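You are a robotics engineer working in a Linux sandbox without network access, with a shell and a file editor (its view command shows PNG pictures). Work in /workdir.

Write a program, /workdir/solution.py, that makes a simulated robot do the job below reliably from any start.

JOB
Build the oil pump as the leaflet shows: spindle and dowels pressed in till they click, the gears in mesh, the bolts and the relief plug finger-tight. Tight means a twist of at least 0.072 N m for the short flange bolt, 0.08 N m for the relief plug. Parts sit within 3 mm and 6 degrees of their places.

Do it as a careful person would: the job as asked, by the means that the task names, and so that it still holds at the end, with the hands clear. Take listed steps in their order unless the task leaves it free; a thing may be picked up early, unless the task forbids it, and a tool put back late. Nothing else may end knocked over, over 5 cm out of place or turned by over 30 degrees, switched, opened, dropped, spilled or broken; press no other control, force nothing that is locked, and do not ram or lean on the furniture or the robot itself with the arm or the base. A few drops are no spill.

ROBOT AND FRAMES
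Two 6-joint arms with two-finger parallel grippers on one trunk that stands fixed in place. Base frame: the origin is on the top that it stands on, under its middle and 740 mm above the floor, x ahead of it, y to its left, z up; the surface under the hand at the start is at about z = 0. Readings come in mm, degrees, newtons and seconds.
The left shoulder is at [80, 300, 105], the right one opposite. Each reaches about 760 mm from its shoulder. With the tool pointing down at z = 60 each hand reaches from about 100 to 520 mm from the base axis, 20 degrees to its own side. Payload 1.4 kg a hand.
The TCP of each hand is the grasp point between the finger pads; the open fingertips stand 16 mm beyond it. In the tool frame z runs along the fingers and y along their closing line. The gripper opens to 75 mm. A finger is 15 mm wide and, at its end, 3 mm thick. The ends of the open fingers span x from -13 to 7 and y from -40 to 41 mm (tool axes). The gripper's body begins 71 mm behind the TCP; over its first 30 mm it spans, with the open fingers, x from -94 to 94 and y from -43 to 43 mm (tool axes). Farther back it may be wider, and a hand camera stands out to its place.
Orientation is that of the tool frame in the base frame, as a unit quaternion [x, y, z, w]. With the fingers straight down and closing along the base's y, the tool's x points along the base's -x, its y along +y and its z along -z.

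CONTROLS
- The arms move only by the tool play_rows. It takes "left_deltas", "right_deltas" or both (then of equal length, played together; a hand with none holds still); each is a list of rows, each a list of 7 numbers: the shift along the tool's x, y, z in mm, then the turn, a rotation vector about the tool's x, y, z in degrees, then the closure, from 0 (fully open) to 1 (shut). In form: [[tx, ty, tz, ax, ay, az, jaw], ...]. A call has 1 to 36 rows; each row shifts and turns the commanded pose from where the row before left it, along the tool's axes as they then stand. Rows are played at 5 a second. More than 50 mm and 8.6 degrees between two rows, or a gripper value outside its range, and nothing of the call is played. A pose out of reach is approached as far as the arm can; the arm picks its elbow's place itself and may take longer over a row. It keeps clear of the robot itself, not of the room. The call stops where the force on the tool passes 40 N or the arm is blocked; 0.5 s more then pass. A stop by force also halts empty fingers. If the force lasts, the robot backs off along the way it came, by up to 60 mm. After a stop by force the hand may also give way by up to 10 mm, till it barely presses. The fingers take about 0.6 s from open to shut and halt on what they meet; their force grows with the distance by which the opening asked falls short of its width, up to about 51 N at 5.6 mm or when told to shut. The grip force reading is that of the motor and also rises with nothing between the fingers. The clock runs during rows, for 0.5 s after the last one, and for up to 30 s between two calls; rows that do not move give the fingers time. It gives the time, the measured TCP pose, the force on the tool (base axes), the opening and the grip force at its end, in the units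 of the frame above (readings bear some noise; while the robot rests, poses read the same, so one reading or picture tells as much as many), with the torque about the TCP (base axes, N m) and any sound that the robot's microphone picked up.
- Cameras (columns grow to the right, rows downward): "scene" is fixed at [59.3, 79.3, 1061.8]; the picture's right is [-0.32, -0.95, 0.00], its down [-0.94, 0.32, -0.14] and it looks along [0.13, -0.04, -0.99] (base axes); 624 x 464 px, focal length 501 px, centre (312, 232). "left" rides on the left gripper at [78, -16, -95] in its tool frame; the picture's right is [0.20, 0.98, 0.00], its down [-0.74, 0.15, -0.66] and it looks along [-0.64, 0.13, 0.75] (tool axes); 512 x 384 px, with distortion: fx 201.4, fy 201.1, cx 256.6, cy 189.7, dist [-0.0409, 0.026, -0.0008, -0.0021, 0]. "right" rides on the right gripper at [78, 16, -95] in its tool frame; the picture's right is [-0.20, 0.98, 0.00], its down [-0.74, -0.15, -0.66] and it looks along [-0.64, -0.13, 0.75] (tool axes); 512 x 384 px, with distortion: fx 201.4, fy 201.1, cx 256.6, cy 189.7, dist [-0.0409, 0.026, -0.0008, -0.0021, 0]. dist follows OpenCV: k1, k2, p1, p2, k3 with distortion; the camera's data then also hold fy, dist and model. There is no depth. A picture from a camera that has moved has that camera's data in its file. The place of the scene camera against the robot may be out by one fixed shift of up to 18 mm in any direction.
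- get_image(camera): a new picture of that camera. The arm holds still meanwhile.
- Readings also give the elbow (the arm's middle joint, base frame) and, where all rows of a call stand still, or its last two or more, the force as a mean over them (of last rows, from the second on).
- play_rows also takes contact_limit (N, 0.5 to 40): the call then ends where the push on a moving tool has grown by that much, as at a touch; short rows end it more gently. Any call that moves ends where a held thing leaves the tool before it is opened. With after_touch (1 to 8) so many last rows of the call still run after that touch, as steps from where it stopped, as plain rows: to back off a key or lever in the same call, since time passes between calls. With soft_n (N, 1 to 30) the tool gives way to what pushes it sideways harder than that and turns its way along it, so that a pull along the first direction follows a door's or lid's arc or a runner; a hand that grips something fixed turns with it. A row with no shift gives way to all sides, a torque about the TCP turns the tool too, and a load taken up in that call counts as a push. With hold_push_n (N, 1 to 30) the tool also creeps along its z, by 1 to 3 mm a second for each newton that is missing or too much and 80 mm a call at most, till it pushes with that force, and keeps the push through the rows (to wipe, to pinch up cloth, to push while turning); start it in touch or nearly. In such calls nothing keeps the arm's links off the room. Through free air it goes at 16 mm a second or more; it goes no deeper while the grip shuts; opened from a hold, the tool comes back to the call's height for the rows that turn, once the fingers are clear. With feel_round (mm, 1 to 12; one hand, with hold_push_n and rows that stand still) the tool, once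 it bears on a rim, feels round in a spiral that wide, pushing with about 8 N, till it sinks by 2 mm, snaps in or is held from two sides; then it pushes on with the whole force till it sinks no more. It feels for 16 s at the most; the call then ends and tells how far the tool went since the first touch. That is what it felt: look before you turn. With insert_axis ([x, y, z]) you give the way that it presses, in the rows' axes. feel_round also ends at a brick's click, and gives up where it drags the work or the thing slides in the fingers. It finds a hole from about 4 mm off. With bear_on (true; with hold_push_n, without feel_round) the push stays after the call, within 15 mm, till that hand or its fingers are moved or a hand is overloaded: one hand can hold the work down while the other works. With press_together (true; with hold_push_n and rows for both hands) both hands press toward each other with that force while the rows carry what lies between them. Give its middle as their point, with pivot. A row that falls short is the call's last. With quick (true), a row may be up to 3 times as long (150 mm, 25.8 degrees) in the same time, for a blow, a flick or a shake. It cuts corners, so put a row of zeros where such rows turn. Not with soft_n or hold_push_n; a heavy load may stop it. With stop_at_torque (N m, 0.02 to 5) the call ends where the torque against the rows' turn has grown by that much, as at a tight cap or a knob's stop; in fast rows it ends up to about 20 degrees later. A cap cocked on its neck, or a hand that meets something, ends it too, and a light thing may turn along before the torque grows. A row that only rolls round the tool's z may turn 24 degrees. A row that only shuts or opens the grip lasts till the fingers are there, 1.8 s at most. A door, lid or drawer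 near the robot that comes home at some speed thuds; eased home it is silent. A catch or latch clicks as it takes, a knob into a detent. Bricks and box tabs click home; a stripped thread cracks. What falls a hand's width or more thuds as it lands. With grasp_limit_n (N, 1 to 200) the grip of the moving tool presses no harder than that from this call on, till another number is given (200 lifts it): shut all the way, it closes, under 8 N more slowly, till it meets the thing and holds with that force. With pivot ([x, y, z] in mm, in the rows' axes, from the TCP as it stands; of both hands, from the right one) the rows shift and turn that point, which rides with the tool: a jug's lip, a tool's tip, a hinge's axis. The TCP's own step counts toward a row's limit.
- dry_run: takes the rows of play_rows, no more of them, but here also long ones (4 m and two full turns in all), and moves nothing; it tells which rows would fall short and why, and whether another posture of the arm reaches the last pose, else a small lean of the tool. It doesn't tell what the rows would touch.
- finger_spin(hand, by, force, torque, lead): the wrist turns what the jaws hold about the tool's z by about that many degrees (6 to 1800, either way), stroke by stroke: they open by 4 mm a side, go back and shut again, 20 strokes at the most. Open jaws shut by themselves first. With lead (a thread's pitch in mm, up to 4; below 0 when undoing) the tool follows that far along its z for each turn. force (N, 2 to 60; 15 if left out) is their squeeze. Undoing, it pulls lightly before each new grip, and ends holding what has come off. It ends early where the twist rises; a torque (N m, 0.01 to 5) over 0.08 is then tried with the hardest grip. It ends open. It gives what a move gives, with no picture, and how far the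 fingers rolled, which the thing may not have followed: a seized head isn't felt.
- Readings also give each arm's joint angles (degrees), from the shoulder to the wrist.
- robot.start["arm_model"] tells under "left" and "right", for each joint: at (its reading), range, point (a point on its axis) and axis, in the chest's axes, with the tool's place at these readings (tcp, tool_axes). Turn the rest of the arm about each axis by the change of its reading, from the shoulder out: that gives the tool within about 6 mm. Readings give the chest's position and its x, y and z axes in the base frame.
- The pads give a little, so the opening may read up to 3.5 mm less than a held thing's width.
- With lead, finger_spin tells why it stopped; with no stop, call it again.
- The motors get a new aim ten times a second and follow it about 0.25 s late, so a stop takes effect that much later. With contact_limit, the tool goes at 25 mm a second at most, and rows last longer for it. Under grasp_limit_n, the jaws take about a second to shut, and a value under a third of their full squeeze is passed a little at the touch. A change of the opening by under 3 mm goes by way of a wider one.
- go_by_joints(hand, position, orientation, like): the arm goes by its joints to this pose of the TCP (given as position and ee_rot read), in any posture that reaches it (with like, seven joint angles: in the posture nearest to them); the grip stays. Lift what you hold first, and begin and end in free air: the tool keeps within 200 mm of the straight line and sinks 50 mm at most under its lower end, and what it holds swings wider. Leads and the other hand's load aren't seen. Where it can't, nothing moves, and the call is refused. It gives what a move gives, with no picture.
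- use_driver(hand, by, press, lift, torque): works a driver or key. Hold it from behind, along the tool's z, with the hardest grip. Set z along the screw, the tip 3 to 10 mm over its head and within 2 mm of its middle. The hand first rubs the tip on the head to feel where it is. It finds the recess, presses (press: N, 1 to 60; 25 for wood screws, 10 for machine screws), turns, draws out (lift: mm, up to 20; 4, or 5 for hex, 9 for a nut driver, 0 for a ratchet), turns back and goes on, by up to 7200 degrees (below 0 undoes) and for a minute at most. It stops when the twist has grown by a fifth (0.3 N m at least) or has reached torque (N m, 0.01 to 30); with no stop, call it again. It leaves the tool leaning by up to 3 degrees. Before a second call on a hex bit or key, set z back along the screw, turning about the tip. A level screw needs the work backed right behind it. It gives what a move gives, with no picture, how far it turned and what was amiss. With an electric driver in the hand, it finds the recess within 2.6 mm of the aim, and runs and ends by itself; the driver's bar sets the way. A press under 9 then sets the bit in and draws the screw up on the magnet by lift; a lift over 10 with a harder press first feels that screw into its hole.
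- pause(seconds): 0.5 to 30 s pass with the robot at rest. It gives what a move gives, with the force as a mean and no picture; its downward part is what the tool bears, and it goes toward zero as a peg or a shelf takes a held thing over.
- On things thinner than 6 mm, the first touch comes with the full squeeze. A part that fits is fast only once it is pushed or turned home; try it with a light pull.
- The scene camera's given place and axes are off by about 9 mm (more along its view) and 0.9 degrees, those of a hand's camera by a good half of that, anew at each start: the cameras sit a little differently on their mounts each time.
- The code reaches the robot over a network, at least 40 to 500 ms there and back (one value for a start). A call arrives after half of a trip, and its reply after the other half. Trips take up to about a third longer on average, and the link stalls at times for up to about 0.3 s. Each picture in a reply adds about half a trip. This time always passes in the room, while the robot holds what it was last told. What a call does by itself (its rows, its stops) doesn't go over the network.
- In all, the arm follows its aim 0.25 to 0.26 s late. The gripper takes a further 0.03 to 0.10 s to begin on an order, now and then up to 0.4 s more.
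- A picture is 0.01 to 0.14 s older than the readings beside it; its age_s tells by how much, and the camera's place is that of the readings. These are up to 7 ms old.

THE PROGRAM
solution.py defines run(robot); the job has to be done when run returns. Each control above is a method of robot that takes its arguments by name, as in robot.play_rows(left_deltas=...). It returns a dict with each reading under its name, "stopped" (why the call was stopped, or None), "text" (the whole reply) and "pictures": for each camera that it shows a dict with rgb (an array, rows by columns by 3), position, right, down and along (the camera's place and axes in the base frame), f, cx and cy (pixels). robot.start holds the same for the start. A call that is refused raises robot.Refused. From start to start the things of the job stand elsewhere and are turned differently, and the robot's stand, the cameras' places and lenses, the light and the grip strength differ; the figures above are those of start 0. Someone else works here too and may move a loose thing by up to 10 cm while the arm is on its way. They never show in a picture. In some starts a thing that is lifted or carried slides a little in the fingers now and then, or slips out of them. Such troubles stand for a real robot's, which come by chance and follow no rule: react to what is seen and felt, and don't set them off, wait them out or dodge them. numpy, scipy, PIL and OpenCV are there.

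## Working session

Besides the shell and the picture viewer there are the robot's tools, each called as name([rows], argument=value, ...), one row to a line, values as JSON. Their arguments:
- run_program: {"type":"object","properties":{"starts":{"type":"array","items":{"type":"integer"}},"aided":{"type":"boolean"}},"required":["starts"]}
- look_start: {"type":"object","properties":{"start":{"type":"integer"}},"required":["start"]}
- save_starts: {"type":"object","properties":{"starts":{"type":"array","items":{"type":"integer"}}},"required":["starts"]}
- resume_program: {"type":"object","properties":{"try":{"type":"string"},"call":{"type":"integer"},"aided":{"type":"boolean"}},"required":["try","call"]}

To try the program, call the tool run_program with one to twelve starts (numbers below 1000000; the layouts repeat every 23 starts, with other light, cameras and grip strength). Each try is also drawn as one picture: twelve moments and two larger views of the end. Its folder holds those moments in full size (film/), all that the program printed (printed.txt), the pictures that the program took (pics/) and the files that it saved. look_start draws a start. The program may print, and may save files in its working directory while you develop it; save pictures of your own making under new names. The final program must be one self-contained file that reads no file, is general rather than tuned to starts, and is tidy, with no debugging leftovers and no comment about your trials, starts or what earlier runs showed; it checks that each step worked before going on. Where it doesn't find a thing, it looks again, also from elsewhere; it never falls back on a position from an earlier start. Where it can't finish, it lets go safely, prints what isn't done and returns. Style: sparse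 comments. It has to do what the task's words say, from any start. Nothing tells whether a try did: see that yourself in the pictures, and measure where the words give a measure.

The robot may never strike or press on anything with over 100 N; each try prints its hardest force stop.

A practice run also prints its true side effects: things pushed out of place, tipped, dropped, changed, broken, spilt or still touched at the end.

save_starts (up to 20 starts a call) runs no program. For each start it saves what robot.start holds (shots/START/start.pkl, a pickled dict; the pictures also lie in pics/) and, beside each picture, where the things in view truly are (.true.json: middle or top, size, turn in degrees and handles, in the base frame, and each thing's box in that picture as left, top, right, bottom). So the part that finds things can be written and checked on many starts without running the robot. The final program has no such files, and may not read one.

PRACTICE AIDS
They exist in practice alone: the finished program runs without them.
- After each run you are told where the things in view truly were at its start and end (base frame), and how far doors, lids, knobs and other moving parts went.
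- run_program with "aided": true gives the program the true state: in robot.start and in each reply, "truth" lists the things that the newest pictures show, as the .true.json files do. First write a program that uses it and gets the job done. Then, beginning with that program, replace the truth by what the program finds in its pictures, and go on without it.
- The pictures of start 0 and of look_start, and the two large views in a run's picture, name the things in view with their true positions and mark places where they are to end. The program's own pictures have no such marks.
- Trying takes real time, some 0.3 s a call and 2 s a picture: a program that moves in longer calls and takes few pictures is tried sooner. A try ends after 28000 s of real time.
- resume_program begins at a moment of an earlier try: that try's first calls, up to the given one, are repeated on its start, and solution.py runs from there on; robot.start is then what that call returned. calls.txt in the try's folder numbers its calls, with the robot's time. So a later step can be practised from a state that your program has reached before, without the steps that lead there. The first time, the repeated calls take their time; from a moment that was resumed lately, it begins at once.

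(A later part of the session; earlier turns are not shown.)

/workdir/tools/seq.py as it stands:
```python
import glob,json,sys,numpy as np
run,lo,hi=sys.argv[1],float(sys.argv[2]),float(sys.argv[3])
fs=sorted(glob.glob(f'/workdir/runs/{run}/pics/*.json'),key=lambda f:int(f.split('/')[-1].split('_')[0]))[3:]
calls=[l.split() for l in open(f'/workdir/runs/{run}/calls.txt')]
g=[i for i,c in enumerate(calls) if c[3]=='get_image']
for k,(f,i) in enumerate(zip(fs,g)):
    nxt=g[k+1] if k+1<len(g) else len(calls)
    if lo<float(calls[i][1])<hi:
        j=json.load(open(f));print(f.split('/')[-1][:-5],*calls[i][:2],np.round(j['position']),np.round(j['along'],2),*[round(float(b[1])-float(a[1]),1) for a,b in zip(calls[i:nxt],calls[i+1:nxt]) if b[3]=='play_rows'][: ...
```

```bash
cd /workdir; cat src/j_plan.py; cat tools/raw.py; cat tools/mkh; cat exp/harness.py 2>/dev/null | head -90
```

```text
# ---------------------------------------------------------------- planning

# From the foot: the fingertips' height on a standing part and the pads' place on a lying one.
# Then the least and most that the fingers may read on it, and how far they open to let it go.
Handling = collections.namedtuple("Handling", "tips lying least most release")
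HANDLING = {DOWEL: Handling(15, 17, 6, 11, 18), SPINDLE: Handling(29, 33, 8, 13, 20),
            IDLER: Handling(12, 14, 32, 40, 46), DRIVE: Handling(42, 48, 8, 13, 22),
            BOLT: Handling(29.3, 26, 5, 18, 24), PLUNGER: Handling(11, 12, 12, 17, 25),
            PLUG: Handling(28.5, 24, 9, 25, 34), COVER: Handling(2, 0, 54, 60, 70),
            BODY: Handling(14, 0, 54, 61, 75)}

# Heights of the part's foot in the body: where it first meets something, would lodge if dropped, is let go, and ends.
Step = collections.namedtuple("Step", "kind place entry lodged depth seat")
STEPS = ([Step(DOWEL, hole, 34, 31, 23, 23) for hole in DOWEL_HOLES]
         + [Step(SPINDLE, IDLER_AXIS, 14, 10, 3, 3), Step(IDLER, IDLER_AXIS, 43, 36, 25, 14),
            Step(DRIVE, DRIVE_AXIS, 23.7, 22, 4, 4), Step(COVER, (0, 0), 60, 36, 34, 34.3)]
         + [Step(BOLT, hole, 49, 31.5, 31.5, 24) for hole in BOLT_HOLES]
         + [Step(PLUNGER, TOWER_AXIS, 49.5, 49.5, 40.5, 8), Step(PLUG, TOWER_AXIS, 49.5, 31.3, 31.3, 26.8)])
PRESSED, LAID, PITCH = (DOWEL, SPINDLE), (IDLER, DRIVE, COVER, PLUNGER), {BOLT: 1.25, PLUG: 1.5}

Reach = collections.namedtuple("Reach", "cost pose")
Grasp = collections.namedtuple("Grasp", "cost thing arm pose opening load")
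Seating = collections.namedtuple("Seating", "cost pose swing")  # swing: how far the hand can turn from there, clockwise
Placing = collections.namedtuple("Placing", "moves pose")  # moves: how often it has to be set down after this

LEANS = np.array([0, 10, -10, 20, -20, 30, -30, 37, -37, 44, -44]) * DEG


def cheapest(options):
    return min(filter(None, options), key=lambda option: option[0], default=None)


def slant(hold):
    """The lean at which the hand holds its part upright."""
    return math.atan2(-hold[0, 2], -hold[2, 2])


def squared(hold):
    """A hold once the flat pads have centred and straightened the part."""
    hold = frame(TIP, rot(np.cross(hold[:3, 2], unit(hold[:3, 2] * [1, 0, 1])))) @ frame(-TIP) @ hold
    return shifted(hold, (0, -hold[1, 3], 0))


def meets_teeth(load):
    """Whether fingers that are to shut on the drive gear's shaft would meet the gear; their backs are the wider side."""
    return load.kind is DRIVE and not -68 * DEG < slant(load.hold) < 104 * DEG


def pinched(kind, tool, pose):
    """The load that a hand has after closing anyhow on a part."""
    hold = inverse(tool) @ pose
    return Load(kind, shifted(hold, (0, -apply(hold, kind.centre)[1], 0)), tool[:3, :3])


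def column(arm, room, pose, below, above, least, give=3):
    """How well the hand can come to a pose and go on straight down, or None."""
    posture = arm.model.posture(pose, give, 3)
    if posture is None or arm.is_barred(reached := arm.model.tool(posture)) or room.clearance(posture) < least:
        return None
    stops = [shifted(reached, z * UP) for z in np.arange(-below, 0, 9)] + [backed(reached, min(z, above)) for z in (0, 8, 18, 30, 45, 99)]
    postures = [arm.model.posture(stop, 12, 1) for stop in stops]
    gap = -1 if any(each is None for each in postures) else room.clearance(np.array(postures)).min()
    tilt = length(reached[:3, 2] - pose[:3, 2]) / DEG
    cramp = max(0, 12 - arm.model.margin(posture))
    return Reach(5 * tilt + 0.3 * max(0, 12 - gap) ** 2 + 0.5 * cramp, reached) if gap > least else None


def ways_to_take(kind, pose, lean):
    """Sets of tool poses, each with a cost, that give the same hold on a part."""
    handling, axis = HANDLING[kind], pose[:3, 2]

    def tool(point, yaw, deeper=0):
        placed = hand_down(apply(pose, point), yaw, lean) @ frame(deeper * UP - TIP)
        return shifted(placed, max(0, 1 - apply(placed, [(-8, 0, 16), (6, 0, 16)])[:, 2].min()) * UP)

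    if kind in LARGE:
        return [[(abs(x) / 2, tool((kind.centre[0] + x, 0, handling.tips), heading(pose) + turn))]
                for x in (0, 16, -16) for turn in (0, math.pi)]
    if abs(axis[2]) < 0.95:
        deeper = 7 if kind in (PLUG, *GEARS) else 4
        return [[(0, tool(handling.lying * UP, math.atan2(axis[1], axis[0]) + turn, deeper))] for turn in (0, math.pi)]
    turns = np.arange(0, 360, 20 if kind is IDLER else 15) * DEG
    return [[(abs(wrap(turn, FLAT)) / DEG * (kind in PITCH), tool((handling.tips if axis[2] > 0 else 9) * UP, heading(pose) + math.pi / 2 + turn))
             for turn in turns]]


class Planner:
    """Works out how a part gets to its seat, if need be by way of the bench and the other hand."""

    def __init__(self, rig, step, thing=None):
        self.rig, self.bench, self.step, self.kind, self.thing = rig, rig.bench, step, step.kind, thing
        release = HANDLING[step.kind].release
        self.opening = min(75, release + 12)
        self.wide = {arm: rig.room(arm, self.opening, thing) for arm in rig.arms}
        self.narrow = {arm: rig.room(arm, release, thing) for arm in rig.arms}
        self.seatings = {}

    def grasps(self, pose, leans):
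        for lean, arm in itertools.product(leans, self.rig.arms):
            for ways in ways_to_take(self.kind, pose, lean):
                options, now = [], arm.pose()
                for cost, tool in ways:
                    if reach := column(arm, self.wide[arm], tool, 0, CARRY, 2.5):
                        cost += reach.cost + abs(lean) / DEG + 2 * length(tool[:3, 0] - now[:3, 0])
                        load = Load(self.kind, squared(inverse(reach.pose) @ pose))
                        options.append(Grasp(cost, self.thing, arm, reach.pose, self.opening, load))
                if best := cheapest(option for option in options if not meets_teeth(option.load)):
                    yield best

    def seat_yaws(self):
        if self.kind is COVER:
            return [0.0]
        if self.kind is DRIVE:
            return np.arange(9) * TOOTH - heading(self.bench.seat_of(IDLER))
        return np.arange(0, -360, -10) * DEG

    def seating(self, arm, hold):
        """The best pose with the part just over its seat, or None."""
        key = arm, round(slant(hold) / DEG), self.kind in (COVER, DRIVE) and tuple(np.round(hold[0], 1))
        if key not in self.seatings:
            steep = abs(slant(hold)) > (6 if self.kind in PITCH else 23) * DEG
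            self.seatings[key] = None if steep or self.bench.missing(BODY) else cheapest(self.seatings_for(arm, hold))
        return self.seatings[key]

    def seatings_for(self, arm, hold):
        step, body, reaches = self.step, self.bench.body().pose, []
        foot = apply(body, (*step.place, step.entry + 4))
        for yaw in self.seat_yaws():
            tool = frame(foot, body[:3, :3] @ rot_z(yaw)) @ inverse(hold)
            below = min(foot[2] - (step.seat if step.kind in PITCH else step.depth), apply(tool, TIP)[2] - max(step.entry, 34) - 6)
            reaches.append(column(arm, self.narrow[arm], tool, max(below, 9 * (step.kind is IDLER)), CARRY - foot[2], 1))
        for k, reach in enumerate(reaches):
            run = list(itertools.takewhile(bool, (reaches * 2)[k:k + (19 if step.kind in PITCH else 1)]))
            flats = (len(run) - 1) // 6
            if run and (flats or step.kind not in PITCH):
                cost = max(each.cost for each in run[:6 * flats + 1]) + (60 / flats if flats else 0)
                cost -= 0.12 * min(apply(inverse(reach.pose), body[:3, 3])[0], 20)
                yield Seating(cost, shifted(reach.pose, foot - (reach.pose @ hold)[:3, 3]), flats * FLAT)

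    def awkwardness(self):
        """The cost of the best seating, however the part is held."""
        for lean in LEANS[:5]:
            holds = [inverse(ways[0][1]) for ways in ways_to_take(self.kind, frame(), lean)]
            if best := cheapest(self.seating(arm, hold) for arm in self.rig.arms for hold in holds):
                return best.cost + abs(lean) / DEG
        return 300

    def moves_from(self, pose):
        """How often a part that rests in this pose has to be set down before it can be fitted."""
        if pose[2, 2] < 0.95:
            moves, wanted = (2, 0) if pose[2, 2] > -0.2 else (3, 90 * DEG)
            costs = [grasp.cost for grasp in self.grasps(pose, LEANS[9:]) if abs(slant(grasp.load.hold) - wanted) < 50 * DEG]
            return moves + max(0, min(costs) - 55) / 100 if costs else 9
        grasps = list(self.grasps(pose, LEANS[:1]))
        return 0 if any(grasp.cost < 16 and self.seating(grasp.arm, grasp.load.hold) for grasp in grasps) else 1 if grasps else 9

    def free_places(self, arm):
        places = ground_grid((110, -620), (470, 621), 20).reshape(-1, 3)
        own, far = (length(places - BASES[each.side]) for each in (arm, self.rig.other(arm)))
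        space = self.bench.space_at(places, self.thing) - length(self.kind.corners[:, :2]).max()
        worth = np.minimum(space, 60) - 0.3 * np.maximum(far - 400, 0) - 0.3 * np.maximum(own - 390, 0)
        worth += self.rig.random.uniform(0, 8, len(places))
        worth[(space < 14) | (own < 190) | (own > 465)] = -np.inf
        for _ in range(24):
            if worth.max() > -np.inf:
                place = places[worth.argmax()]
                worth[length(places - place) < 45] = -np.inf
                yield place

    def placing(self, arm, load):
        """The best way to set a load down, or None. It is brought as near upright as the hand can lean."""
        _, hold, attitude = load
        if attitude is None:
            leans = slant(hold) - np.copysign([0, 90 * DEG, math.pi], slant(hold))
            attitude = hand_down((0, 0, 0), 0, next(lean for lean in leans if abs(lean) < 56 * DEG))[:3, :3]
        best, upright = None, attitude[2] @ hold[:3, 2]
        for k, place in enumerate(self.free_places(arm)):
            reaches = []
            for yaw in np.arange(0, 360, 15) * DEG:
                tool = frame(rotation=rot_z(yaw) @ attitude)
                lowest = apply(tool @ hold, self.kind.corners)[:, 2].min()
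                tool = shifted(tool, place - (*self.kind.middle(tool @ hold)[:2], lowest))
                reaches.append(column(arm, self.wide[arm], tool, 0, CARRY, 5))
            for reach in sorted(filter(None, reaches), key=lambda each: each.cost)[:24 if self.kind is COVER or abs(upright) < 0.95 else 1]:
                best = cheapest([best, Placing(self.moves_from(reach.pose @ hold) + reach.cost / 100, reach.pose)])
                if best.moves < (0.04 + 0.02 * k if upright > 0.95 else 2.1 if upright > -0.2 else 3.1):
                    return best
        return best

    def direct_grasp(self):
        for leans in (LEANS[:1], LEANS[1:5] if self.thing.tilt() < 0.3 else LEANS[1:]):
            best = cheapest(grasp._replace(cost=grasp.cost + seating.cost) for grasp in self.grasps(self.thing.pose, leans)
                            if (seating := self.seating(grasp.arm, grasp.load.hold)))
            if best:
                return best
        return None

    def relay_grasp(self):
        best, grasps = None, self.grasps(self.thing.pose, LEANS)
        for grasp in sorted(grasps, key=lambda each: each.cost + 2 * abs(slant(each.load.hold)) / DEG)[:6]:
            if placing := self.placing(grasp.arm, grasp.load):
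                best = cheapest([best, grasp._replace(cost=grasp.cost + 100 * (1 + placing.moves))])
                if placing.moves < 1:
                    break
        return best

    def rough_grasp(self):
        """Any pinch that gets the part out of where it is; at need the fingertips may graze its neighbours."""
        kind, thing, pinches = self.kind, self.thing, []
        corners, centre = apply(thing.pose, kind.corners), apply(thing.pose, kind.centre)
        heights = np.arange(corners[:, 2].min() + 2, corners[:, 2].max() - 4, 3)
        for yaw in thing.yaw() + np.arange(0, 360, 15) * DEG:
            local = (corners - centre) @ rot_z(yaw)
            (span, width, _), middle = np.ptp(local, axis=0), (local[:, 1].min() + local[:, 1].max()) / 2
            for lean, along, height in itertools.product((0, 15, -15, 30, -30), (0, 0.14, -0.14, 0.28, -0.28), heights if width < 66 else ()):
                tip = centre * [1, 1, 0] + rot_z(yaw) @ (along * span, middle, height)
                cost = width + abs(lean) / 2 + 80 * abs(along) + 2 * abs(height + 6 - centre[2])
                pinches.append((cost, hand_down(tip, yaw, lean * DEG) @ frame(-TIP), width))
        for graze in (1.5, 5, 10):
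            for (cost, tool, width), arm in itertools.product(sorted(pinches, key=lambda pinch: pinch[0]), self.rig.arms):
                opening, room = min(75, width + (22 if thing.vague and graze < 5 else 12)), copy.copy(self.wide[arm])
                room.spheres = np.vstack([arm_spheres(arm.side, each) for each in (opening, min(width, HANDLING[kind].most))])
                room.spheres[room.spheres[:, 4] < 4, 4] -= graze
                if reach := column(arm, room, tool, 0, CARRY, 1, give=9):
                    return Grasp(cost + 10 * graze, thing, arm, reach.pose, opening, pinched(kind, reach.pose, thing.pose))
        return None

    def viewpoint(self, arm, pose):
        """A pose near this one from which the load shows against the mat, with the body beside it."""
        view, room, body = copy.copy(self.rig.last_view[arm.side]), self.rig.room(arm), self.bench.body()
        view.opening, view.load = arm.width(), arm.load
        self.bench.prepare(view)
        options = []
        for radius, angle in itertools.product((25, 50, 75, 100, 130, 160), np.arange(0, 360, 20) * DEG):
            posture = arm.model.posture(shifted(raised(pose, arm.load), radius * rot_z(angle)[:, 0]), 9, 2)
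            if posture is not None and room.clearance(posture) > 10 and not arm.is_barred(tool := arm.model.tool(posture)):
                view.pose = tool @ arm.model.mount
                rays = apply(tool @ arm.load.hold, self.kind.box) - view.pose[:3, 3]
                behind = np.vstack([view.pose[:3, 3] + rays * (z - view.pose[2, 3]) / np.minimum(rays[:, 2:], -20) for z in (0, 16, 32, 48)])
                cost = 5 * max(0, 6 - self.bench.space_at(behind).min()) - 250 * self.bench.share_seen(view, body, 25)
                options.append(Reach(cost + 0.2 * radius + 0.3 * length(view.pose[:3, 3] - body.pose[:3, 3]), tool))
        return cheapest(options).pose if options else pose


def plan_body_shift(rig, steps):
    """If the next seat is awkward: a grasp on the pump body and the short shift that suits all remaining steps best."""
    body, now = rig.bench.body(), Planner(rig, steps[0]).awkwardness()
    if now < 70:
        return None
    carry, home, options = steps[0]._replace(kind=BODY), body.spot, []
    grasps = sorted(Planner(rig, carry).grasps(home.pose, LEANS[:7]), key=lambda grasp: grasp.cost)
    outline = apply(home.pose, np.vstack([BODY.top[0].points, BODY.corners])) * [1, 1, 0]
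    for radius, angle in itertools.product((22, 42, 80), np.arange(0, 360, 30) * DEG):
        shift = radius * rot_z(angle)[:, 0]
        body.spot = Spot(shifted(home.pose, shift))
        swept = np.vstack([outline + share * shift for share in np.linspace(0.2, 1, 5)])
        if rig.bench.space_at(swept, body).min() > 6 and Planner(rig, steps[0]).awkwardness() < now - 20:
            rooms = Planner(rig, carry).wide
            if grasp := next((each for each in grasps if column(each.arm, rooms[each.arm], shifted(each.pose, shift), 0, CARRY, 2.5)), None):
                worst = max(Planner(rig, step).awkwardness() for step in steps if step is steps[0] or step.kind in PITCH)
                options.append((worst + radius ** 2 / 100, grasp, shift))
    body.spot = home
    return cheapest(options)[1:] if options else None
# raw pictures of a harness-free run: raw_bench(run) -> Bench after the survey; raw_view(run,n,B,opening)
exec(open('/workdir/tools/ds.py').read())
import json
def numbers_of(run): return sorted({int(f.split('/')[-1].split('_')[0]) for f in glob.glob(f'/workdir/runs/{run}/pics/*.json')})[1:]
def raw_view(run,n,B=None,opening=None):
    f=glob.glob(f'/workdir/runs/{run}/pics/{n:03d}_*.png')[0];p=json.load(open(f[:-3]+'json'));p['rgb']=cv2.imread(f)[...,::-1];side=f.split('_')[-1][:-4]
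    v=View(side,p,opening or 0);v.rgb=p['rgb'];v.n=n
    if opening is None:
        def sc(o):
            e=finger_edges(side,o,DARK);return best_shift(v,*e.in_picture(v,inverse(B.models[side].mount if B else nominal_mount(side))),e.kinds,1.5 if B else 21)[1]
        v.opening=max(np.arange(6,76,1.5) if B else (10.5,75),key=sc)
    v.arms={s:v.joints if s==side else PARKED*MIRRORED[s] for s in SIDES}
    if B: B.prepare(v)
    return v
def raw_bench(run):
    p=f'/tmp/rb_{run}.pkl'
    if not os.path.exists(p):
        ns=numbers_of(run);vs=[]
        for n in ns[:18]:
            if n>75: break
            vs.append(raw_view(run,n))
        B=Bench({s:ArmModel(s) for s in SIDES})
        f=f'/workdir/runs/{run}/pics/000_scene.';q=json.load(open(f+'json'));q['rgb']=cv2.imread(f+'png')[...,::-1];sv=View('scene',q);B.find_leaflet(sv);B.walls=find_walls(sv)
        for v in vs:
            if v.camera=='left': v.arms['right']=joints_from_reading('right',[0.3,26.4,0,73.3,82,89.8,.3])
        for s in SIDES: B.models[s].mount=find_mount([v for v in vs if v.camera==s])
        B.take_in(vs);B.find_small(vs);B.sight_small(vs);open(p,'wb').write(_dumps(B))
    return _loads(open(p,'rb').read())
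cat /workdir/src/*.py /workdir/exp/harness.py > /workdir/solution.py
for a in "$@"; do echo "$a" >> /workdir/solution.py; done
python3 -c "exec(open('/workdir/solution.py').read())"


# ================= practice harness (never part of the final program)
import pickle as _pk, io as _io, time as _time, traceback as _tb, builtins as _bi, os as _os, zlib as _zl
np.set_printoptions(precision=2, suppress=True, linewidth=170)
_G = globals()
_KINDS = {k.name: k for k in LARGE + SMALL + (POLE, PLATE)}
class _P(_pk.Pickler):
    def persistent_id(s, o):
        if isinstance(o, Kind): return ('k', o.name)
        if isinstance(o, type) and _G.get(o.__name__) is o and o.__module__ == Job.__module__: return ('c', o.__name__)
        if isinstance(o, (_Spy, View)): return ('n', 0)
class _U(_pk.Unpickler):
    def persistent_load(s, p): return _KINDS[p[1]] if p[0] == 'k' else _G[p[1]] if p[0] == 'c' else None
def _dumps(o):
    f = _io.BytesIO(); _P(f).dump(o); return _zl.compress(f.getvalue(), 1)
def _loads(b): return _U(_io.BytesIO(_zl.decompress(b))).load()
_SHORT = {'oil pump body': 'body', 'pump cover': 'cover', 'idler gear': 'idler', 'drive gear': 'drive', 'relief plunger': 'plunger', 'idler spindle': 'spindle', 'dowel': 'dowel', 'short flange bolt': 'bolt', 'relief plug': 'plug'}
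class _Spy:
    def __init__(s, robot, n):
        s.robot, s.start, s.Refused, s.n, s.seen, s.truth = robot, robot.start, robot.Refused, n, {}, robot.start.get('truth')
        s.note(robot.start); s.drop = None; s.random = np.random.default_rng(int(np.asarray(robot.start['pictures']['scene']['rgb']).sum()) if robot.start.get('pictures') and 'scene' in robot.start['pictures'] else n)
    def note(s, r):
        out = []
        for t in r.get('truth') or []:
            key = (t['name'], *t['centre'], t.get('yaw'), t.get('tilt'))
            if key not in s.seen:
                s.seen[key] = 1
                out.append('%s(%d,%d z%d..%d y%d t%d)' % (_SHORT.get(t['name'], t['name']), *t['centre'][:2], *t.get('foot_top_z', (0, 0)), t.get('yaw') or 0, t.get('tilt') or 0))
        s.truth = r.get('truth') or s.truth
        return ' '.join(out)
    def __getattr__(s, name):
        def call(**kw):
            k = 'left' if 'left_deltas' in kw else 'right'; arm = _JOB.rig.arms[k == 'right']
            if name == 'play_rows' and arm.load and s.drop is not None:
                s.drop -= 1
                if s.drop < 0:
                    s.drop = None; s.n += 1; jaw = max(0, 1 - (arm.width() + 7) / 75)
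                    rows = kw[k + '_deltas'][:30]; cut = int(s.random.integers(min(2, len(rows)), len(rows) + 1))
                    rows = rows[:cut] + [r[:6] + [jaw] for r in rows[cut:]] + [[0] * 6 + [jaw]] * 3 + [[0] * 6 + [1]]
                    _log('  %d INJECTED DROP' % s.n, s.note(s.robot.play_rows(**{**kw, k + '_deltas': rows})))
                    kw = {k + '_deltas': [[0] * 6 + [1]]}; r = s.robot.play_rows(**kw); s.n += 1
                    _log('  %d AFTER' % s.n, s.note(r)); return {**r, 'stopped': 'the held thing left the tool'}
            r = getattr(s.robot, name)(**kw); s.n += 1
            if name == 'get_image':
                _log('  %d PIC %s' % (s.n, kw['camera']), s.note(r)); s.picture = r
            elif name == 'dry_run':
                if 'every row' not in r['text']: _log('  %d DRY' % s.n, r['text'][:170])
            else:
                k = 'left' if 'left_deltas' in kw else 'right'
                extra = [l for l in r['text'].split('\n') if not l.startswith(('left_', 'right_', 'time', 'chest', 'left joints', 'right joints', 'truth'))]
                arm = _JOB.rig.arms[k == 'right']; old = _JOB.rig.readings; _JOB.rig.readings = {**old, **r}
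                tip, want = apply(arm.pose(), TIP), apply(arm.pose(arm.command), TIP); yaw = heading(arm.pose()) / DEG; _JOB.rig.readings = old
                _log('  %d %.0fs %s%d%s tip %.1f %.1f %.1f y%.0f miss %.1f %.1f %.1f F %.0f %.0f %.0f M%.2f w%.1f/%.0f' % (
                    s.n, r['time_s'], k[0].upper(), len(kw[k + '_deltas']), ''.join(o[0] for o in kw if 'deltas' not in o), *tip, yaw, *(tip - want),
                    *r[k + '_wrist_force'], r[k + '_wrist_torque'][2], r[k + '_gripper_width'], r[k + '_gripper_force']), *(['##', r['stopped'], extra] if extra or r['stopped'] else []), s.note(r))
            return r
        return call
def _log(*a): _bi.print(*a, file=_OUT, flush=True)
def _brief(o):
    if isinstance(o, np.ndarray) and o.shape == (4, 4): return '<%.1f %.1f %.1f y%.1f t%.1f>' % (*o[:3, 3], heading(o) / DEG, math.acos(min(1, abs(o[2, 2]))) / DEG)
    if isinstance(o, Load): return ('hold' if o.attitude is None else 'PINCH') + '(%.1f %.1f %.1f s%.1f y%.1f)' % (*o.hold[:3, 3], slant(o.hold) / DEG, heading(o.hold) / DEG)
    if isinstance(o, (Step, Thing)): return o.kind.name + (_brief(o.pose) + '?' * getattr(o, 'vague', 0) if isinstance(o, Thing) else '')
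    if isinstance(o, (Kind,)): return o.name
    if isinstance(o, Arm): return o.side
    if isinstance(o, View): return _brief(o.load) if o.load else ''
    if isinstance(o, (tuple, list)): return '[' + ' '.join(map(_brief, o[:6])) + ']'
    if isinstance(o, (float, np.floating)): return '%.2f' % o
    return str(o) if isinstance(o, (int, bool, np.bool_, str, type(None))) else ''
def _trace(c, *names):
    def wrap_(n, o):
        def g(self, *a, **k):
            t, args = _time.process_time(), ' '.join(map(_brief, a))
            if n in ('fit', 'take_head', 'set_down', 'pick_up', 'finish', 'insert', 'shift_body'): _log('>', n, args)
            try: r = o(self, *a, **k)
            except Trouble as e:
                _log('!', n, args, type(e).__name__.upper(), e); raise
            if n not in ('fit', 'take_head', 'finish', 'insert'): _log(' .', n, args, '->', _brief(r), '(%.1fs)' % (_time.process_time() - t))
            return r
        return g
    for n in names: setattr(c, n, wrap_(n, getattr(c, n)))
def _state():
    rig = _JOB.rig; old = rig.readings; rig.readings = {k: v for k, v in old.items() if k != 'pictures'}
    b = _dumps(_JOB); rig.readings = old; return b
_run = run
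def run(robot):
    global _OUT, _JOB, print
    _OUT = open('out.txt', 'w'); looks = open('looks.pkl', 'wb')
    def print(*a): _bi.print(*a); _log('PRINT', *a)
    resume = _G.get('RESUME')
```

```bash
cd /workdir; cat src/h_bench.py
```

```text
# ------------------------------------------------------- what is on the bench

class Thing:
    """Its spot is replaced whenever it may have moved. The pose of a vague thing is no more than a guess."""

    def __init__(self, kind, pose, vague=False):
        self.kind, self.spot, self.vague = kind, Spot(pose), vague

    @property
    def pose(self):
        return self.spot.pose

    def middle(self):
        return self.kind.middle(self.pose)

    def tilt(self):
        return math.acos(np.clip(self.pose[2, 2], -1, 1))

    def yaw(self):
        return math.atan2(-self.pose[0, 1], self.pose[1, 1])


def mark_shows(view, kind, pose):
    """Above 0 if a pin's mark is where this pose has it, below 0 if it isn't, 0 if the picture can't tell."""
    facing, span, faint = (0.4, 0.5, 0) if kind is PLUNGER else (0.72, 2, 0.24)
    mark = kind.mark.moved(pose)
    rays = view.pose[:3, 3] - mark.points
    mark = mark[((unit(rays) * mark.normals).sum(1) > facing) & (length(rays) < 260) & view.sees(view.project(mark.points))]
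    if not len(mark.points):
        return 0
    shifts = np.array(list(itertools.product(np.arange(-span, span + 0.1, 0.5), repeat=2)))[:, None]
    on, *beside = (sample(view.cues, view.project(mark.points + s * mark.tangents) + shifts)[..., 0] for s in (0, 1, -1))
    return (on - np.maximum(*beside)).mean(1).max() - faint


def tell_ends(thing, views):
    kind, other = thing.kind, thing.pose @ frame(thing.kind.height * UP, np.diag([1.0, -1, -1]))
    if kind.mark and (kind is not PLUNGER or thing.tilt() > 1):
        if sum(mark_shows(view, kind, other) - mark_shows(view, kind, thing.pose) for view in views) > 0.05:
            thing.spot = Spot(other)


def shade(view, mask, points, value=0, grow=2):
    points = apply(inverse(view.pose), points)
    points = points[points[:, 2] > 0.42 * length(points[:, :2])]
    if len(points) > 2:
        paint(mask, view.pixels(points), value, grow)


def matlike(cues):
    dark, solid, yellow = np.moveaxis(cues, -1, 0)
    return 1 - np.clip(np.maximum(np.maximum(solid, dark - 0.15 + solid / 2) / 0.85, abs(yellow) / 0.35), 0, 1)


def inside_by(outline, place):
    return cv2.pointPolygonTest(outline, (float(place[0]), float(place[1])), True)


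def stroke(angle, half):
    end = np.rint(half * np.array([math.cos(angle), math.sin(angle)])).astype(int)
    return cv2.line(np.zeros((2 * half + 1,) * 2, np.uint8), half - end, half + end, 1)


def find_walls(view):
    """The mat's far edges as outward normals and offsets: the bench's back may rise there."""
    mat = (matlike(cv2.blur(view.cues, (5, 5))) > 0.6).astype(np.uint8)
    count, labels, stats, _ = cv2.connectedComponentsWithStats(cv2.morphologyEx(mat, cv2.MORPH_OPEN, np.ones((5, 5))))
    large = [k for k in range(1, count) if stats[k, cv2.CC_STAT_AREA] > 400]
    if not large:
        return []
    pixels = cv2.approxPolyDP(cv2.convexHull(np.argwhere(np.isin(labels, large))[:, ::-1]), 3, True)[:, 0].astype(float)
    corners, walls = view.on_plane(pixels, 0)[:, :2], []
    for k in range(len(corners)):
        normal = unit((corners[k] - corners[k - 1])[::-1] * [1, -1])
        normal *= np.sign(normal @ (corners[k] - corners.mean(0)))
        if normal[0] > 0.5 and length(corners[k] - corners[k - 1]) > 500 and view.sees((pixels[k] + pixels[k - 1]) / 2):
            walls.append((normal, max(normal @ corners[k] + 30, 620)))
    return walls


def best_match(views, edges, poses, gap):
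    """The pose at which edges agree best with many pictures, comparing so far to each side of them."""
    scores, usual = np.zeros(len(poses)), edges.moved(poses[len(poses) // 2])
    sides = np.array([[apply(pose, edges.points + s * edges.normals) for pose in poses] for s in (-gap, gap)])
    for view in views:
        inner, outer = view.project(sides)
        agree = np.clip(edge_contrast(sample(view.cues, inner), sample(view.cues, outer), edges.kinds), 0, 1)
        facing = ((view.pose[:3, 3] - usual.points) * usual.normals).sum(1) > 20
        scores += ((agree - 0.2) * view.sees(inner) * (facing | (edges.points[:, 2] > 0))).sum(1)
    return poses[scores.argmax()]


def fit_upright(views, edges, pose, span, turn):
    shifts, turns = np.linspace(-span, span, 17), np.unique(np.linspace(-turn, turn, 5))
    return best_match(views, edges, [pose @ frame((x, y, 0), rot_z(yaw)) for x in shifts for y in shifts for yaw in turns], span / 9)


class Bench:
    """Where things are, as far as the pictures have shown it."""

    CELL = 2.5
    GRID = ground_grid((-60, -720), (720, 720), CELL)
    BALL = unit(np.vstack([np.eye(3), -np.eye(3), box_corners([-1] * 3, [1] * 3)])) * 1.15
    SHEET = np.array([(x, y, z) for x in range(-215, 216, 43) for z in range(0, 271, 30) for y in (0.463 * z - 5, 193 - 0.26 * z)])

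    def __init__(self, models):
        self.models, self.sightings, self.things, self.fitted = models, [], [], []
        self.fixtures = [Thing(POLE, frame())] + [Thing(PLATE, frame(base)) for base in BASES.values()]
        self.leaflet, self.walls, self.mat = None, [], None
        self.clutter, self.from_clutter = np.zeros(self.GRID.shape[:2], np.uint8), None
        self.hints, self.letdowns, self.dropped_at = collections.defaultdict(list), [], None

    def all(self, kind):
        return [thing for thing in self.things if thing.kind is kind]

    def body(self):
        return self.all(BODY)[0]

    def missing(self, kind):
        return kind.count - len(self.all(kind)) - sum(other is kind for other, _ in self.fitted)

    def seat_of(self, kind):
        return next((seat for other, seat in self.fitted if other is kind), None)

    def lose(self, kind, place, dropped=False):
        self.hints[kind].append(place)
        if dropped:
            self.dropped_at = place

    def forget(self, thing):
        """Gives up a thing that wasn't as it seemed."""
        self.things.remove(thing)
        self.letdowns.append(thing.middle())
        self.lose(thing.kind, thing.middle())

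    def put(self, kind, pose):
        tilt = min(np.multiply(kind.tilts + (180,), DEG), key=lambda each: abs(math.cos(each) - pose[2, 2]))
        yaw = math.atan2(pose[1, 2], pose[0, 2]) if tilt else heading(pose)
        self.things.append(Thing(kind, kind.resting(kind.middle(pose) * [1, 1, 0], yaw, tilt)))

    def contents(self, without=None):
        items = [(thing.kind, thing.pose) for thing in self.things + self.fixtures if thing is not without]
        return items + [(kind, body.pose @ seat) for kind, seat in self.fitted for body in self.all(BODY) if body is not without]

    def slabs(self, without=None):
        return [slab for kind, pose in self.contents(without) for slab in (PLINTH if kind is PLATE else kind).slabs(pose)]

    def space_at(self, points, without=None):
        cells = (points - self.GRID[0, 0])[None, :, 1::-1] / self.CELL
        gaps = [slab_distance(points, self.slabs(without)), sample(self.from_clutter, cells)[0],
                [inside_by(self.mat, point) for point in points]]
        return np.min(gaps + ([] if self.leaflet is None else [leaflet_distance(points, self.leaflet)]), 0)

    def edges(self, kind):
        if kind is not BODY:
            return kind.edges
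        lid = self.seat_of(COVER)
        edges = BODY.edges if lid is None else COVER.edges.moved(lid) + TOWER_BORE
        for part, seat in self.fitted:
            if part in (BOLT, PLUG) or lid is None and part is not SPINDLE:
                edges = edges[length((edges.points - seat[:3, 3])[:, :2]) > part.box[:, 0].max() + 1]
        return edges

    def share_seen(self, view, thing, border=3):
        return view.sees(view.project(apply(thing.pose, self.edges(thing.kind).points)), border).mean()

    def prepare(self, view, without=None):
        """Gives a hand's picture its true pose and marks where it shows more than mat."""
        model = self.models[view.camera]
        view.pose = model.camera(view.joints)[0]
        view.free = np.ones_like(view.free)
        hide_gripper(view, model.mount)
        for hull in view.load.kind.hulls if view.load else ():
            paint(view.free, view.pixels(apply(inverse(model.mount) @ view.load.hold, hull)), 0, 4)
        view.plain = view.free.copy()
        hulls = [apply(pose, hull) for kind, pose in self.contents(without) for hull in kind.hulls]
        for hull in hulls + ([] if self.leaflet is None else [apply(self.leaflet, self.SHEET)]):
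            shade(view, view.plain, hull)
        self.hide_arms(view)

    def hide_arms(self, view):
        """Near the arms, all that hangs together with them in the picture counts as arm."""
        near, core = np.zeros((2, *view.free.shape), np.uint8)
        for side, joints in view.arms.items():
            spheres = np.vstack([arm_spheres(side, 40), (0, 18, 0, -5, 62)])
            spheres = spheres[(spheres[:, 4] > 15) & (spheres[:, 0] < (3 if side == view.camera else 7))]
            for centre, radius in zip(self.models[side].centres(self.models[side].true_joints(joints), spheres), spheres[:, 4]):
                shade(view, near, centre + radius * self.BALL, 1)
                shade(view, core, centre + 0.5 * min(radius, 45) * self.BALL, 1, 0)
        _, labels = cv2.connectedComponents(view.plain * (matlike(view.cues) < 0.6) * (abs(view.cues[..., 2]) < 0.25))
        arms = np.isin(labels, labels[(core > 0) & (labels > 0)]) | (np.bincount(labels.ravel()) > 2500)[labels] & (labels > 0)
        view.plain[near * cv2.dilate(arms.astype(np.uint8), np.ones((7, 7))) > 0] = 0

    def sight(self, view, thing, doubt, span):
        """A sighting of a large thing near where it is thought to be, or None."""
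        edges, pose = self.edges(thing.kind), inverse(view.pose) @ thing.pose
        if self.share_seen(view, thing) < 0.12 + doubt / 30 or length(pose[:3, 3]) > 480:
            return None
        bare = np.ones_like(view.free)
        for part, seat in self.fitted if thing.kind is BODY else ():
            for hull in (apply(seat, hull) for hull in part.hulls):
                if hull[:, 2].max() > 52:
                    paint(bare, view.pixels(apply(pose, np.maximum(hull, (-np.inf, -np.inf, 44)))), 0, 2)
        edges = edges[sample(bare, edges.in_picture(view, pose)[0][None])[0] > 0]
        pixels, normals = edges.in_picture(view, pose)
        spread = camera_spread(inverse(pose), doubt, doubt * DEG / 3)
        shift, _ = best_shift(view, pixels, normals, edges.kinds, span, 2)
        start = move_for_shift(view, pose, edges.points, shift, spread)
        move, information, found = fit_edges([(view, pose, edges)], spread, (7, 5, 4, 3, 2, 1.5), start)
        if found < (0.55 if thing.kind in (BODY, COVER) else 0.9):
            return None
        return Sighting(view, thing.spot, pose @ twist(move), information)

    def locate(self, view, thing, point=(0, 0, 0)):
        """Corrects a thing's place from a close picture. Gives its pose, with a point of it where that picture has it, or None."""
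        if thing.kind in SMALL:
            return self.locate_small(view, thing)
        trial = Thing(thing.kind, thing.pose)
        sighting = self.sight(view, trial, 3, 8)
        if sighting is None:
            trial.spot.pose, score = search(view, self.edges(thing.kind), thing.pose[:2, 3] - 125, thing.pose[:2, 3] + 125)
            sighting = self.sight(view, trial, 3, 8) if score > 0.5 else None
        if sighting is None:
            return None
        self.sightings.append(sighting)
        self.calibrate((30, 6, 4, 4))
        if sighting not in self.sightings:
            return None
        thing.spot, seen = trial.spot, self.models[view.camera].camera(view.joints)[0] @ sighting.pose
        return shifted(thing.pose, apply(seen, point) - apply(thing.pose, point))

    def locate_small(self, view, thing):
        kind, tilt = thing.kind, thing.tilt()
        self.prepare(view, thing)
        turns = np.arange(-2, 3) * kind.period / 5 if kind.period and not 0.1 < tilt < 3 else [0]
        starts = [(*(thing.middle()[:2] + shift), 12 * (thing.yaw() + turn))
                  for turn in turns for shift in itertools.product((0, -2.5, 2.5), repeat=2)]
        posed = functools.partial(resting_pose, kind, tilt, 0)
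        patch = Patch(view, thing.middle(), kind.radius + 22)
        numbers, score, most = fit_part(kind, [patch], posed, starts, [1.5, 1.5, 1.5])
        ray = unit(thing.middle() - view.pose[:3, 3])
        low = max(0, 1 - (ray[2] / 0.8) ** 2)  # a low view tells little of the distance, and steel shows badly in it
        numbers[:2] -= low * np.outer(unit(ray[:2]), unit(ray[:2])) @ (numbers[:2] - thing.middle()[:2])
        if score < (0.25 - 0.2 * low) * most + 3 or length(numbers[:2] - thing.middle()[:2]) > 10:
            hidden = sample(view.plain, view.project(apply(thing.pose, kind.corners))[None]).mean() < 0.5
            return thing.pose if hidden and patch.compare(kind, thing.pose)[0] > -3 else None
        thing.spot = Spot(posed(numbers))
        tell_ends(thing, [view])
        return thing.pose

    def measure_load(self, view):
        """The load as it truly sits in the fingers. One picture can't tell a small lean from a shift."""
        (kind, hold, _), model, view = view.load, self.models[view.camera], copy.copy(view)
        view.free = np.ones_like(view.free)
        hide_gripper(view, model.mount, 2)
        tip, part = inverse(model.mount) @ frame(TIP), frame(-TIP) @ hold

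        def fit(slide, lean, play):
            spread = np.diag(np.square([0.3, 0.25, 0.3, 0.5 * DEG, play * DEG, (3 if kind.period == TOOTH else 0.5) * DEG]))
            spread[:3, :3] += np.outer(*[(1.2, 0, 1.2)] * 2)
            start = np.array([slide, 0, slide, 0, lean * DEG, 0])
            edges = Edges(kind.edges.points, kind.edges.normals, ANY) if kind is COVER else kind.silhouette(view, tip @ twist(start) @ part)
            move, _, found = fit_edges([(view, tip, edges.moved(part))], spread, (3, 2, 1.5, 1.5), start)
            return found - 0.02 * length(move[:3]) - 0.4 * abs(move[4]), move

        for leans, play in (((0, -7, 7), 2.5), ((0,), 0.25)):
            found, move = max((fit(slide, lean, play) for slide in (0, -1.5, 1.5, 3) for lean in leans), key=lambda each: each[0])
            if abs(move[4]) > 3.5 * DEG:
                break
        return Load(kind, frame(TIP) @ twist(move) @ part if found > 0.4 else hold)

    def read_teeth(self, view, kind):
        """Notes how a fitted gear's teeth stand. Tells whether they were seen."""
        seat, angles = self.seat_of(kind), np.arange(0, 360, 4) * DEG
        points = seat[:3, 3] * [1, 1, 0] + np.array([rot_z(angle) @ (radius, 0, 34) for radius in (14, 15, 16, 17) for angle in angles])
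        pixels = view.project(apply(self.body().pose, points))
        seen = view.sees(pixels)
        if seen.mean() < 0.4:
            return False
        light = -sample(view.cues, pixels[None])[0, seen, 0]
        wave = np.mean((light - light.mean()) * np.exp(9j * np.tile(angles, 4)[seen])) / (light.std() + 0.02)
        if abs(wave) > 0.25:
            seat[:3, :3] = rot_z(np.angle(-wave) / 9)
        return abs(wave) > 0.25

    def shows_plunger(self, view):
        pixels = view.project(apply(self.body().pose, ring(*TOWER_AXIS, 51, 4, ANY).points))
        return view.sees(pixels).all() and np.median(sample(view.cues, pixels[None])[0, :, 0]) > 0.5

    def shows_fitted(self, view, kind):
        if self.locate(view, self.body()) is None:
            return False
        return kind is COVER or (self.shows_plunger(view) if kind is PLUNGER else self.read_teeth(view, kind))

    def calibrate(self, rounds=(6, 4, 4)):
        if self.sightings:
            misfits = adjust(self.models, self.sightings, rounds)
            self.sightings = [s for s, misfit in zip(self.sightings, misfits) if misfit < 40]

    def find_large(self, kind, views):
        best, score = None, 0.74
        for view in sorted(views, key=lambda view: abs(view.pose[1, 3])):
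            if score < 0.88:
                middle = view.on_plane(view.centre - (0, 60), 0)[:2]
                best, score = max((best, score), search(view, self.edges(kind), middle - 240, middle + 240), key=lambda hit: hit[1])
        return best

    def find_leaflet(self, view):
        pose, score = search(view, leaflet_edges(), (300, -500), (750, 500), 4.0, np.arange(-160, -19, 1.5) * DEG)
        if score > 0.62:
            self.leaflet = pose

    def take_in(self, views):
        """Finds the large things in the first pictures and calibrates the arms on them."""
        for doubt, span, rounds in ((8, 40, (1000, 100, 20, 6, 4, 4)), (5, 20, (20, 6, 4, 4)), (3, 8, (6, 4, 4))):
            for view in views:
                self.prepare(view)
            for kind in LARGE:
                if self.missing(kind) and (pose := self.find_large(kind, views)) is not None:
                    self.things.append(Thing(kind, pose))
            large = [thing for thing in self.things if thing.kind in LARGE]
            for thing in large if self.sightings else ():
                thing.spot.pose = best_match(views, thing.kind.edges, [thing.pose, thing.pose @ HALF_TURN], 1.8)
            self.sightings = [s for view in views for thing in large if (s := self.sight(view, thing, doubt, span))]
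            self.calibrate(rounds)
            self.things = [thing for thing in self.things if any(s.spot is thing.spot for s in self.sightings)]
        for fixture in self.fixtures:
            fixture.spot.pose = fit_upright(views, fixture.kind.edges, fixture.pose, 20, 0)
        if self.leaflet is not None:
            for span, turn in ((96, 4 * DEG), (32, 2 * DEG), (12, 1 * DEG)):
                self.leaflet = fit_upright(views, leaflet_edges(), self.leaflet, span, turn)

    def strangeness(self, views, points):
        """For each point, the share of the pictures that show something unknown there, and their weight."""
        total = np.zeros(points.shape[:2] + (2,), np.float32)
        for view in views:
            mat, local = matlike(view.cues), apply(inverse(view.pose), points)
            telling = (view.plain > 0) | (mat > 0.6)
            weight = (local[..., 2] > 0.45 * length(local)) * (length(local) < 620) * (400 / length(local)) ** 2
            total += sample(np.dstack([telling * (1 - mat), telling]).astype(np.float32), view.pixels(local)) * weight[..., None]
        return total[..., 0] / (total[..., 1] + 0.1), total[..., 1]

    def map_mat(self, views):
        share, weight = self.strangeness(views, self.GRID + 5 * UP)
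        if self.mat is None:
            bare = cv2.erode(((share < 0.3) & (weight > 0.3)).astype(np.uint8), np.ones((9, 9)))
            self.mat = cv2.convexHull(self.GRID[bare > 0, :2].astype(np.float32))
        self.clutter[weight > 1] = share[weight > 1] > 0.6
        self.clutter[self.clutter > 0] = slab_distance(self.GRID[self.clutter > 0] + 5 * UP, self.slabs()) > 15
        clear = 1 - cv2.morphologyEx(self.clutter, cv2.MORPH_OPEN, np.ones((3, 3)))
        self.from_clutter = self.CELL * cv2.distanceTransform(clear, cv2.DIST_L2, 3)

    def unexplained(self, views, outline, level):
        """Places on a level surface where all pictures show something small that isn't known."""
        peaks = []
        for height in (5, 19, 37):
            share, _ = self.strangeness(views, self.GRID + (level + height) * UP)
            long = np.max([cv2.morphologyEx(share, cv2.MORPH_OPEN, stroke(k * 15 * DEG, 14)) for k in range(12)], 0)
            peaks.append(cv2.GaussianBlur(share - long, (0, 0), 0.8))
        peak = np.max(peaks, 0)
        labels, count = ndimage.label((peak > 0.3) & (peak > 0.7 * cv2.dilate(peak, np.ones((7, 7)))))
        places = [self.GRID[labels == k].mean(0) for k in 1 + np.argsort(ndimage.minimum(-peak, labels, range(1, count + 1)))]
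        return [place + level * UP for place in places if inside_by(outline, place) > 0 and self.could_rest(place + level * UP)]

    def could_rest(self, place):
        reach = min(length((place - base)[:2]) for base in BASES.values())
        return place[0] > -15 and reach < 625 and slab_distance(place + 6 * UP, self.slabs()) > 0.3

    def patches(self, views, place, radius, count=4):
        place = place + 15 * UP
        clear = [view for view in views if view.sees(view.project(place)) and length(view.pose[:3, 3] - place) < 620]
        around = place + 14 * self.BALL

        def worth(view):
            return sample(view.plain, view.project(around)[None]).mean() ** 2 / length(view.pose[:3, 3] - place)
        return [Patch(view, place, radius, 0.3 if len(views) == 1 else 0.5) for view in sorted(clear, key=worth)[-count:]]

    def identify(self, views, place, kinds):
        """The small part that explains the pictures round a place best, after its quality."""
        def merit(fit):
            return fit[1] * (1.3 if self.missing(fit[3]) else 1)

        patches, tries = self.patches(views, place, 58), []
        for kind in kinds:
            for tilt in np.multiply(kind.tilts, DEG):
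                yaws = np.arange(12) * 30 * DEG if 0 < tilt < 3 else np.arange(4) * kind.period / 4 if kind.period else [0]
                starts = [(*place[:2], 12 * yaw) for yaw in yaws]
                posed = functools.partial(resting_pose, kind, tilt, place[2])
                tries.append((*fit_part(kind, patches, posed, starts, [3, 3, 3], effort=20), kind, posed))
        fits = [(*fit_part(kind, patches, posed, [numbers + (0, 0, 12 * turn)], [3, 3, 3], effort=100), kind, posed)
                for numbers, _, _, kind, posed in sorted(tries, key=merit)[-5:]
                for turn in (0, math.pi)[:1 + (kind in (BOLT, DRIVE, PLUG) and abs(posed(numbers)[2, 2]) < 0.9)]]
        numbers, score, most, kind, posed = max(fits, key=merit)
        thing = Thing(kind, posed(numbers))
        tell_ends(thing, views)
        rays = [unit(patch.view.pose[:3, 3] - thing.middle()) for patch in patches if patch.compare(kind, thing.pose) @ (1, -0.2) > 1.5]
        letdowns = sum(length((other - thing.middle())[:2]) < 20 for other in self.letdowns)
        thing.vague = letdowns > 1 or all(length(a - b) < 0.2 for a, b in itertools.combinations(rays, 2))
        return score / (most + 15) * (length(numbers[:2] - place[:2]) < 22) - 0.1 * letdowns, thing

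    def tell_gears(self, views, quality, thing, in_focus):
        """The gears look alike from afar. Of two that seem to be of one kind, the one seen closely is believed."""
        other, twins = GEARS[thing.kind is GEARS[0]], self.all(thing.kind)
        if self.missing(other) and twins and in_focus and not thing.vague:
            self.things.remove(twins[0])
            self.lose(other, twins[0].middle())
        elif self.missing(other) and not self.missing(thing.kind):
            quality, thing = self.identify(views, thing.middle() * [1, 1, 0], [other])
            thing.vague |= bool(twins)
        return quality, thing

    def find_small(self, views, focus=None):
        """Adds the missing small parts. One that shows faintly or from a single side is only a hint for a closer look."""
        for view in views:
            self.prepare(view)
        self.map_mat(views)
        found = []
        for place in self.unexplained(views, self.mat, 0):
            if all(quality < 0.45 or length((thing.middle() - place)[:2]) > 12 for quality, thing in found):
                found.append(self.identify(views, place, [kind for kind in SMALL if self.missing(kind) or self.all(kind)]))
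        for quality, thing in sorted(found, key=lambda hit: hit[1].vague - hit[0]):
            in_focus = focus is not None and length((thing.middle() - focus)[:2]) < 30
            if quality > 0.5 and thing.kind in GEARS and self.could_rest(thing.middle() * [1, 1, 0]):
                quality, thing = self.tell_gears(views, quality, thing, in_focus)
            if quality > 0.2 and self.missing(thing.kind) and self.could_rest(thing.middle() * [1, 1, 0]):
                if quality > 0.3 and (in_focus or not thing.vague):
                    self.things.append(thing)
                elif not in_focus and all(length(hint - thing.middle()) > 30 for hint in self.hints[thing.kind]):
                    self.hints[thing.kind].insert(0, thing.middle())
        for view in views:
            self.prepare(view)
        self.map_mat(views)

    def levelled(self, view):
        """A copy of a picture in which the bare tops of the large things look like the mat."""
        view, tops = copy.copy(view), np.zeros_like(view.free)
        pieces = [(apply(pose, hull), kind, pose, k) for kind, pose in self.contents() for k, hull in enumerate(kind.hulls)]
        for hull, kind, pose, k in sorted(pieces, key=lambda piece: piece[0][:, 2].max()):
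            shade(view, tops, hull)
            if kind in LARGE and k == 0:
                rim, *marks = kind.top
                shade(view, tops, apply(pose, rim.points - 2.5 * rim.normals), 1 + LARGE.index(kind), 0)
                for mark in marks:
                    shade(view, tops, apply(pose, mark.points + mark.normals))
        view.cues, view.plain = view.cues.copy(), view.plain.copy()
        for label in np.unique(tops * view.free)[1:]:
            top = tops * view.free == label
            cues = view.cues[top] - np.median(view.cues[top], 0)
            cues[:, 1] = np.clip(abs(cues[:, 0]) / 0.3 - 0.4, 0, 1)
            view.cues[top], view.plain[top] = cues, 1
        view.cues[view.plain == 0] = 0, 1, 0
        return view

    def find_stray(self, kind, views):
        """Looks for a small part on top of the large things."""
        views, found = [self.levelled(view) for view in views], []
        for rim in (apply(pose, other.top[0].points) for other, pose in self.contents() if other in LARGE):
            outline = cv2.convexHull(rim[:, :2].astype(np.float32))
            found += [self.identify(views, place, [kind]) for place in self.unexplained(views, outline, rim[0, 2] + 0.5)]
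        quality, thing = max((hit for hit in found if not hit[1].vague), key=lambda hit: hit[0], default=(0, None))
        if quality > 0.25:
            self.things.append(Thing(kind, thing.pose, vague=True))

    def find_again(self, kind, views, focus):
        if kind in SMALL:
            for rack in [thing for thing in self.things if thing.kind in RACKS]:
                for view in [view for view in views if self.share_seen(view, rack, 25) > 0.9][:1]:
                    self.locate(view, rack)
            self.find_small(views, focus)
        elif (pose := self.find_large(kind, views)) is not None:
            self.things.append(Thing(kind, best_match(views, self.edges(kind), [pose, pose @ HALF_TURN], 1.8)))

    def sight_small(self, views):
        """Adds the small parts to what the arms are calibrated on."""
        for thing, view in itertools.product([thing for thing in self.things if thing.kind in SMALL], views):
            corners = view.project(apply(thing.pose, thing.kind.corners))
            if not view.sees(corners, 8).all() or length(view.pose[:3, 3] - thing.middle()) > 450:
                continue
            self.prepare(view, thing)
            if sample(view.plain, corners[None]).min() == 0:
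                continue
            ray = thing.middle() - view.pose[:3, 3]
            across = np.linalg.svd(ray[None])[2][1:]
            numbers, score, most = fit_part(thing.kind, [Patch(view, thing.middle(), thing.kind.radius + 20)],
                                            lambda shift: shifted(thing.pose, shift @ across), [(0, 0)], [1.5, 1.5], effort=60)
            if score > 0.5 * most:
                slope = np.hstack([across @ thing.pose[:3, :3], np.cross(thing.kind.height / 2 * UP, across @ thing.pose[:3, :3])])
                pose = inverse(view.pose) @ shifted(thing.pose, numbers @ across)
                self.sightings.append(Sighting(view, thing.spot, pose, slope.T @ slope * (view.focal[0] / 0.3 / length(ray)) ** 2))
        self.calibrate()
```

```bash
cd /workdir; awk '$2>215 && $2<300' runs/033_start126/calls.txt | cut -c1-150; cd tools; python seq.py 033_start126 215 340 | cut -c1-80
```

```text
114 216.0 s dry_run
115 217.5 s play_rows
116 221.2 s play_rows
117 222.5 s play_rows
118 225.0 s play_rows
119 226.1 s dry_run
120 231.8 s play_rows
121 232.1 s get_image
122 233.4 s dry_run
123 235.1 s play_rows
124 237.4 s play_rows
125 237.8 s get_image
126 241.0 s play_rows
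127 243.7 s play_rows
128 246.4 s play_rows
129 249.1 s play_rows
130 250.8 s play_rows
131 254.3 s play_rows
132 255.6 s play_rows
133 257.2 s play_rows
134 259.4 s play_rows
135 260.7 s play_rows
136 262.6 s play_rows
137 266.1 s dry_run
138 270.4 s play_rows
139 273.5 s play_rows
140 275.8 s play_rows
141 277.1 s play_rows
142 279.8 s play_rows
143 280.6 s dry_run
144 283.7 s play_rows
145 286.4 s play_rows
146 286.8 s dry_run
147 288.2 s play_rows
148 291.9 s play_rows
149 294.6 s play_rows
150 297.3 s play_rows
151 299.8 s play_rows
147_left 121 232.1 [411.  95. 206.] [-0.16  0.7  -0.7 ] 1.7 2.3
152_left 125 237.8 [339. 118. 155.] [-0.15  0.7  -0.7 ] 3.2 2.7 2.7 2.7 1.7 3.5 
195_right 163 324.7 [ -19. -130.  229.] [ 0.58  0.23 -0.78] 2.7
198_right 166 328.7 [  55. -201.  223.] [ 0.25  0.61 -0.75] 3.5
202_right 169 333.2 [ 224. -137.  216.] [-0.6   0.36 -0.71] 8.0 2.3 1.6 7.8
```

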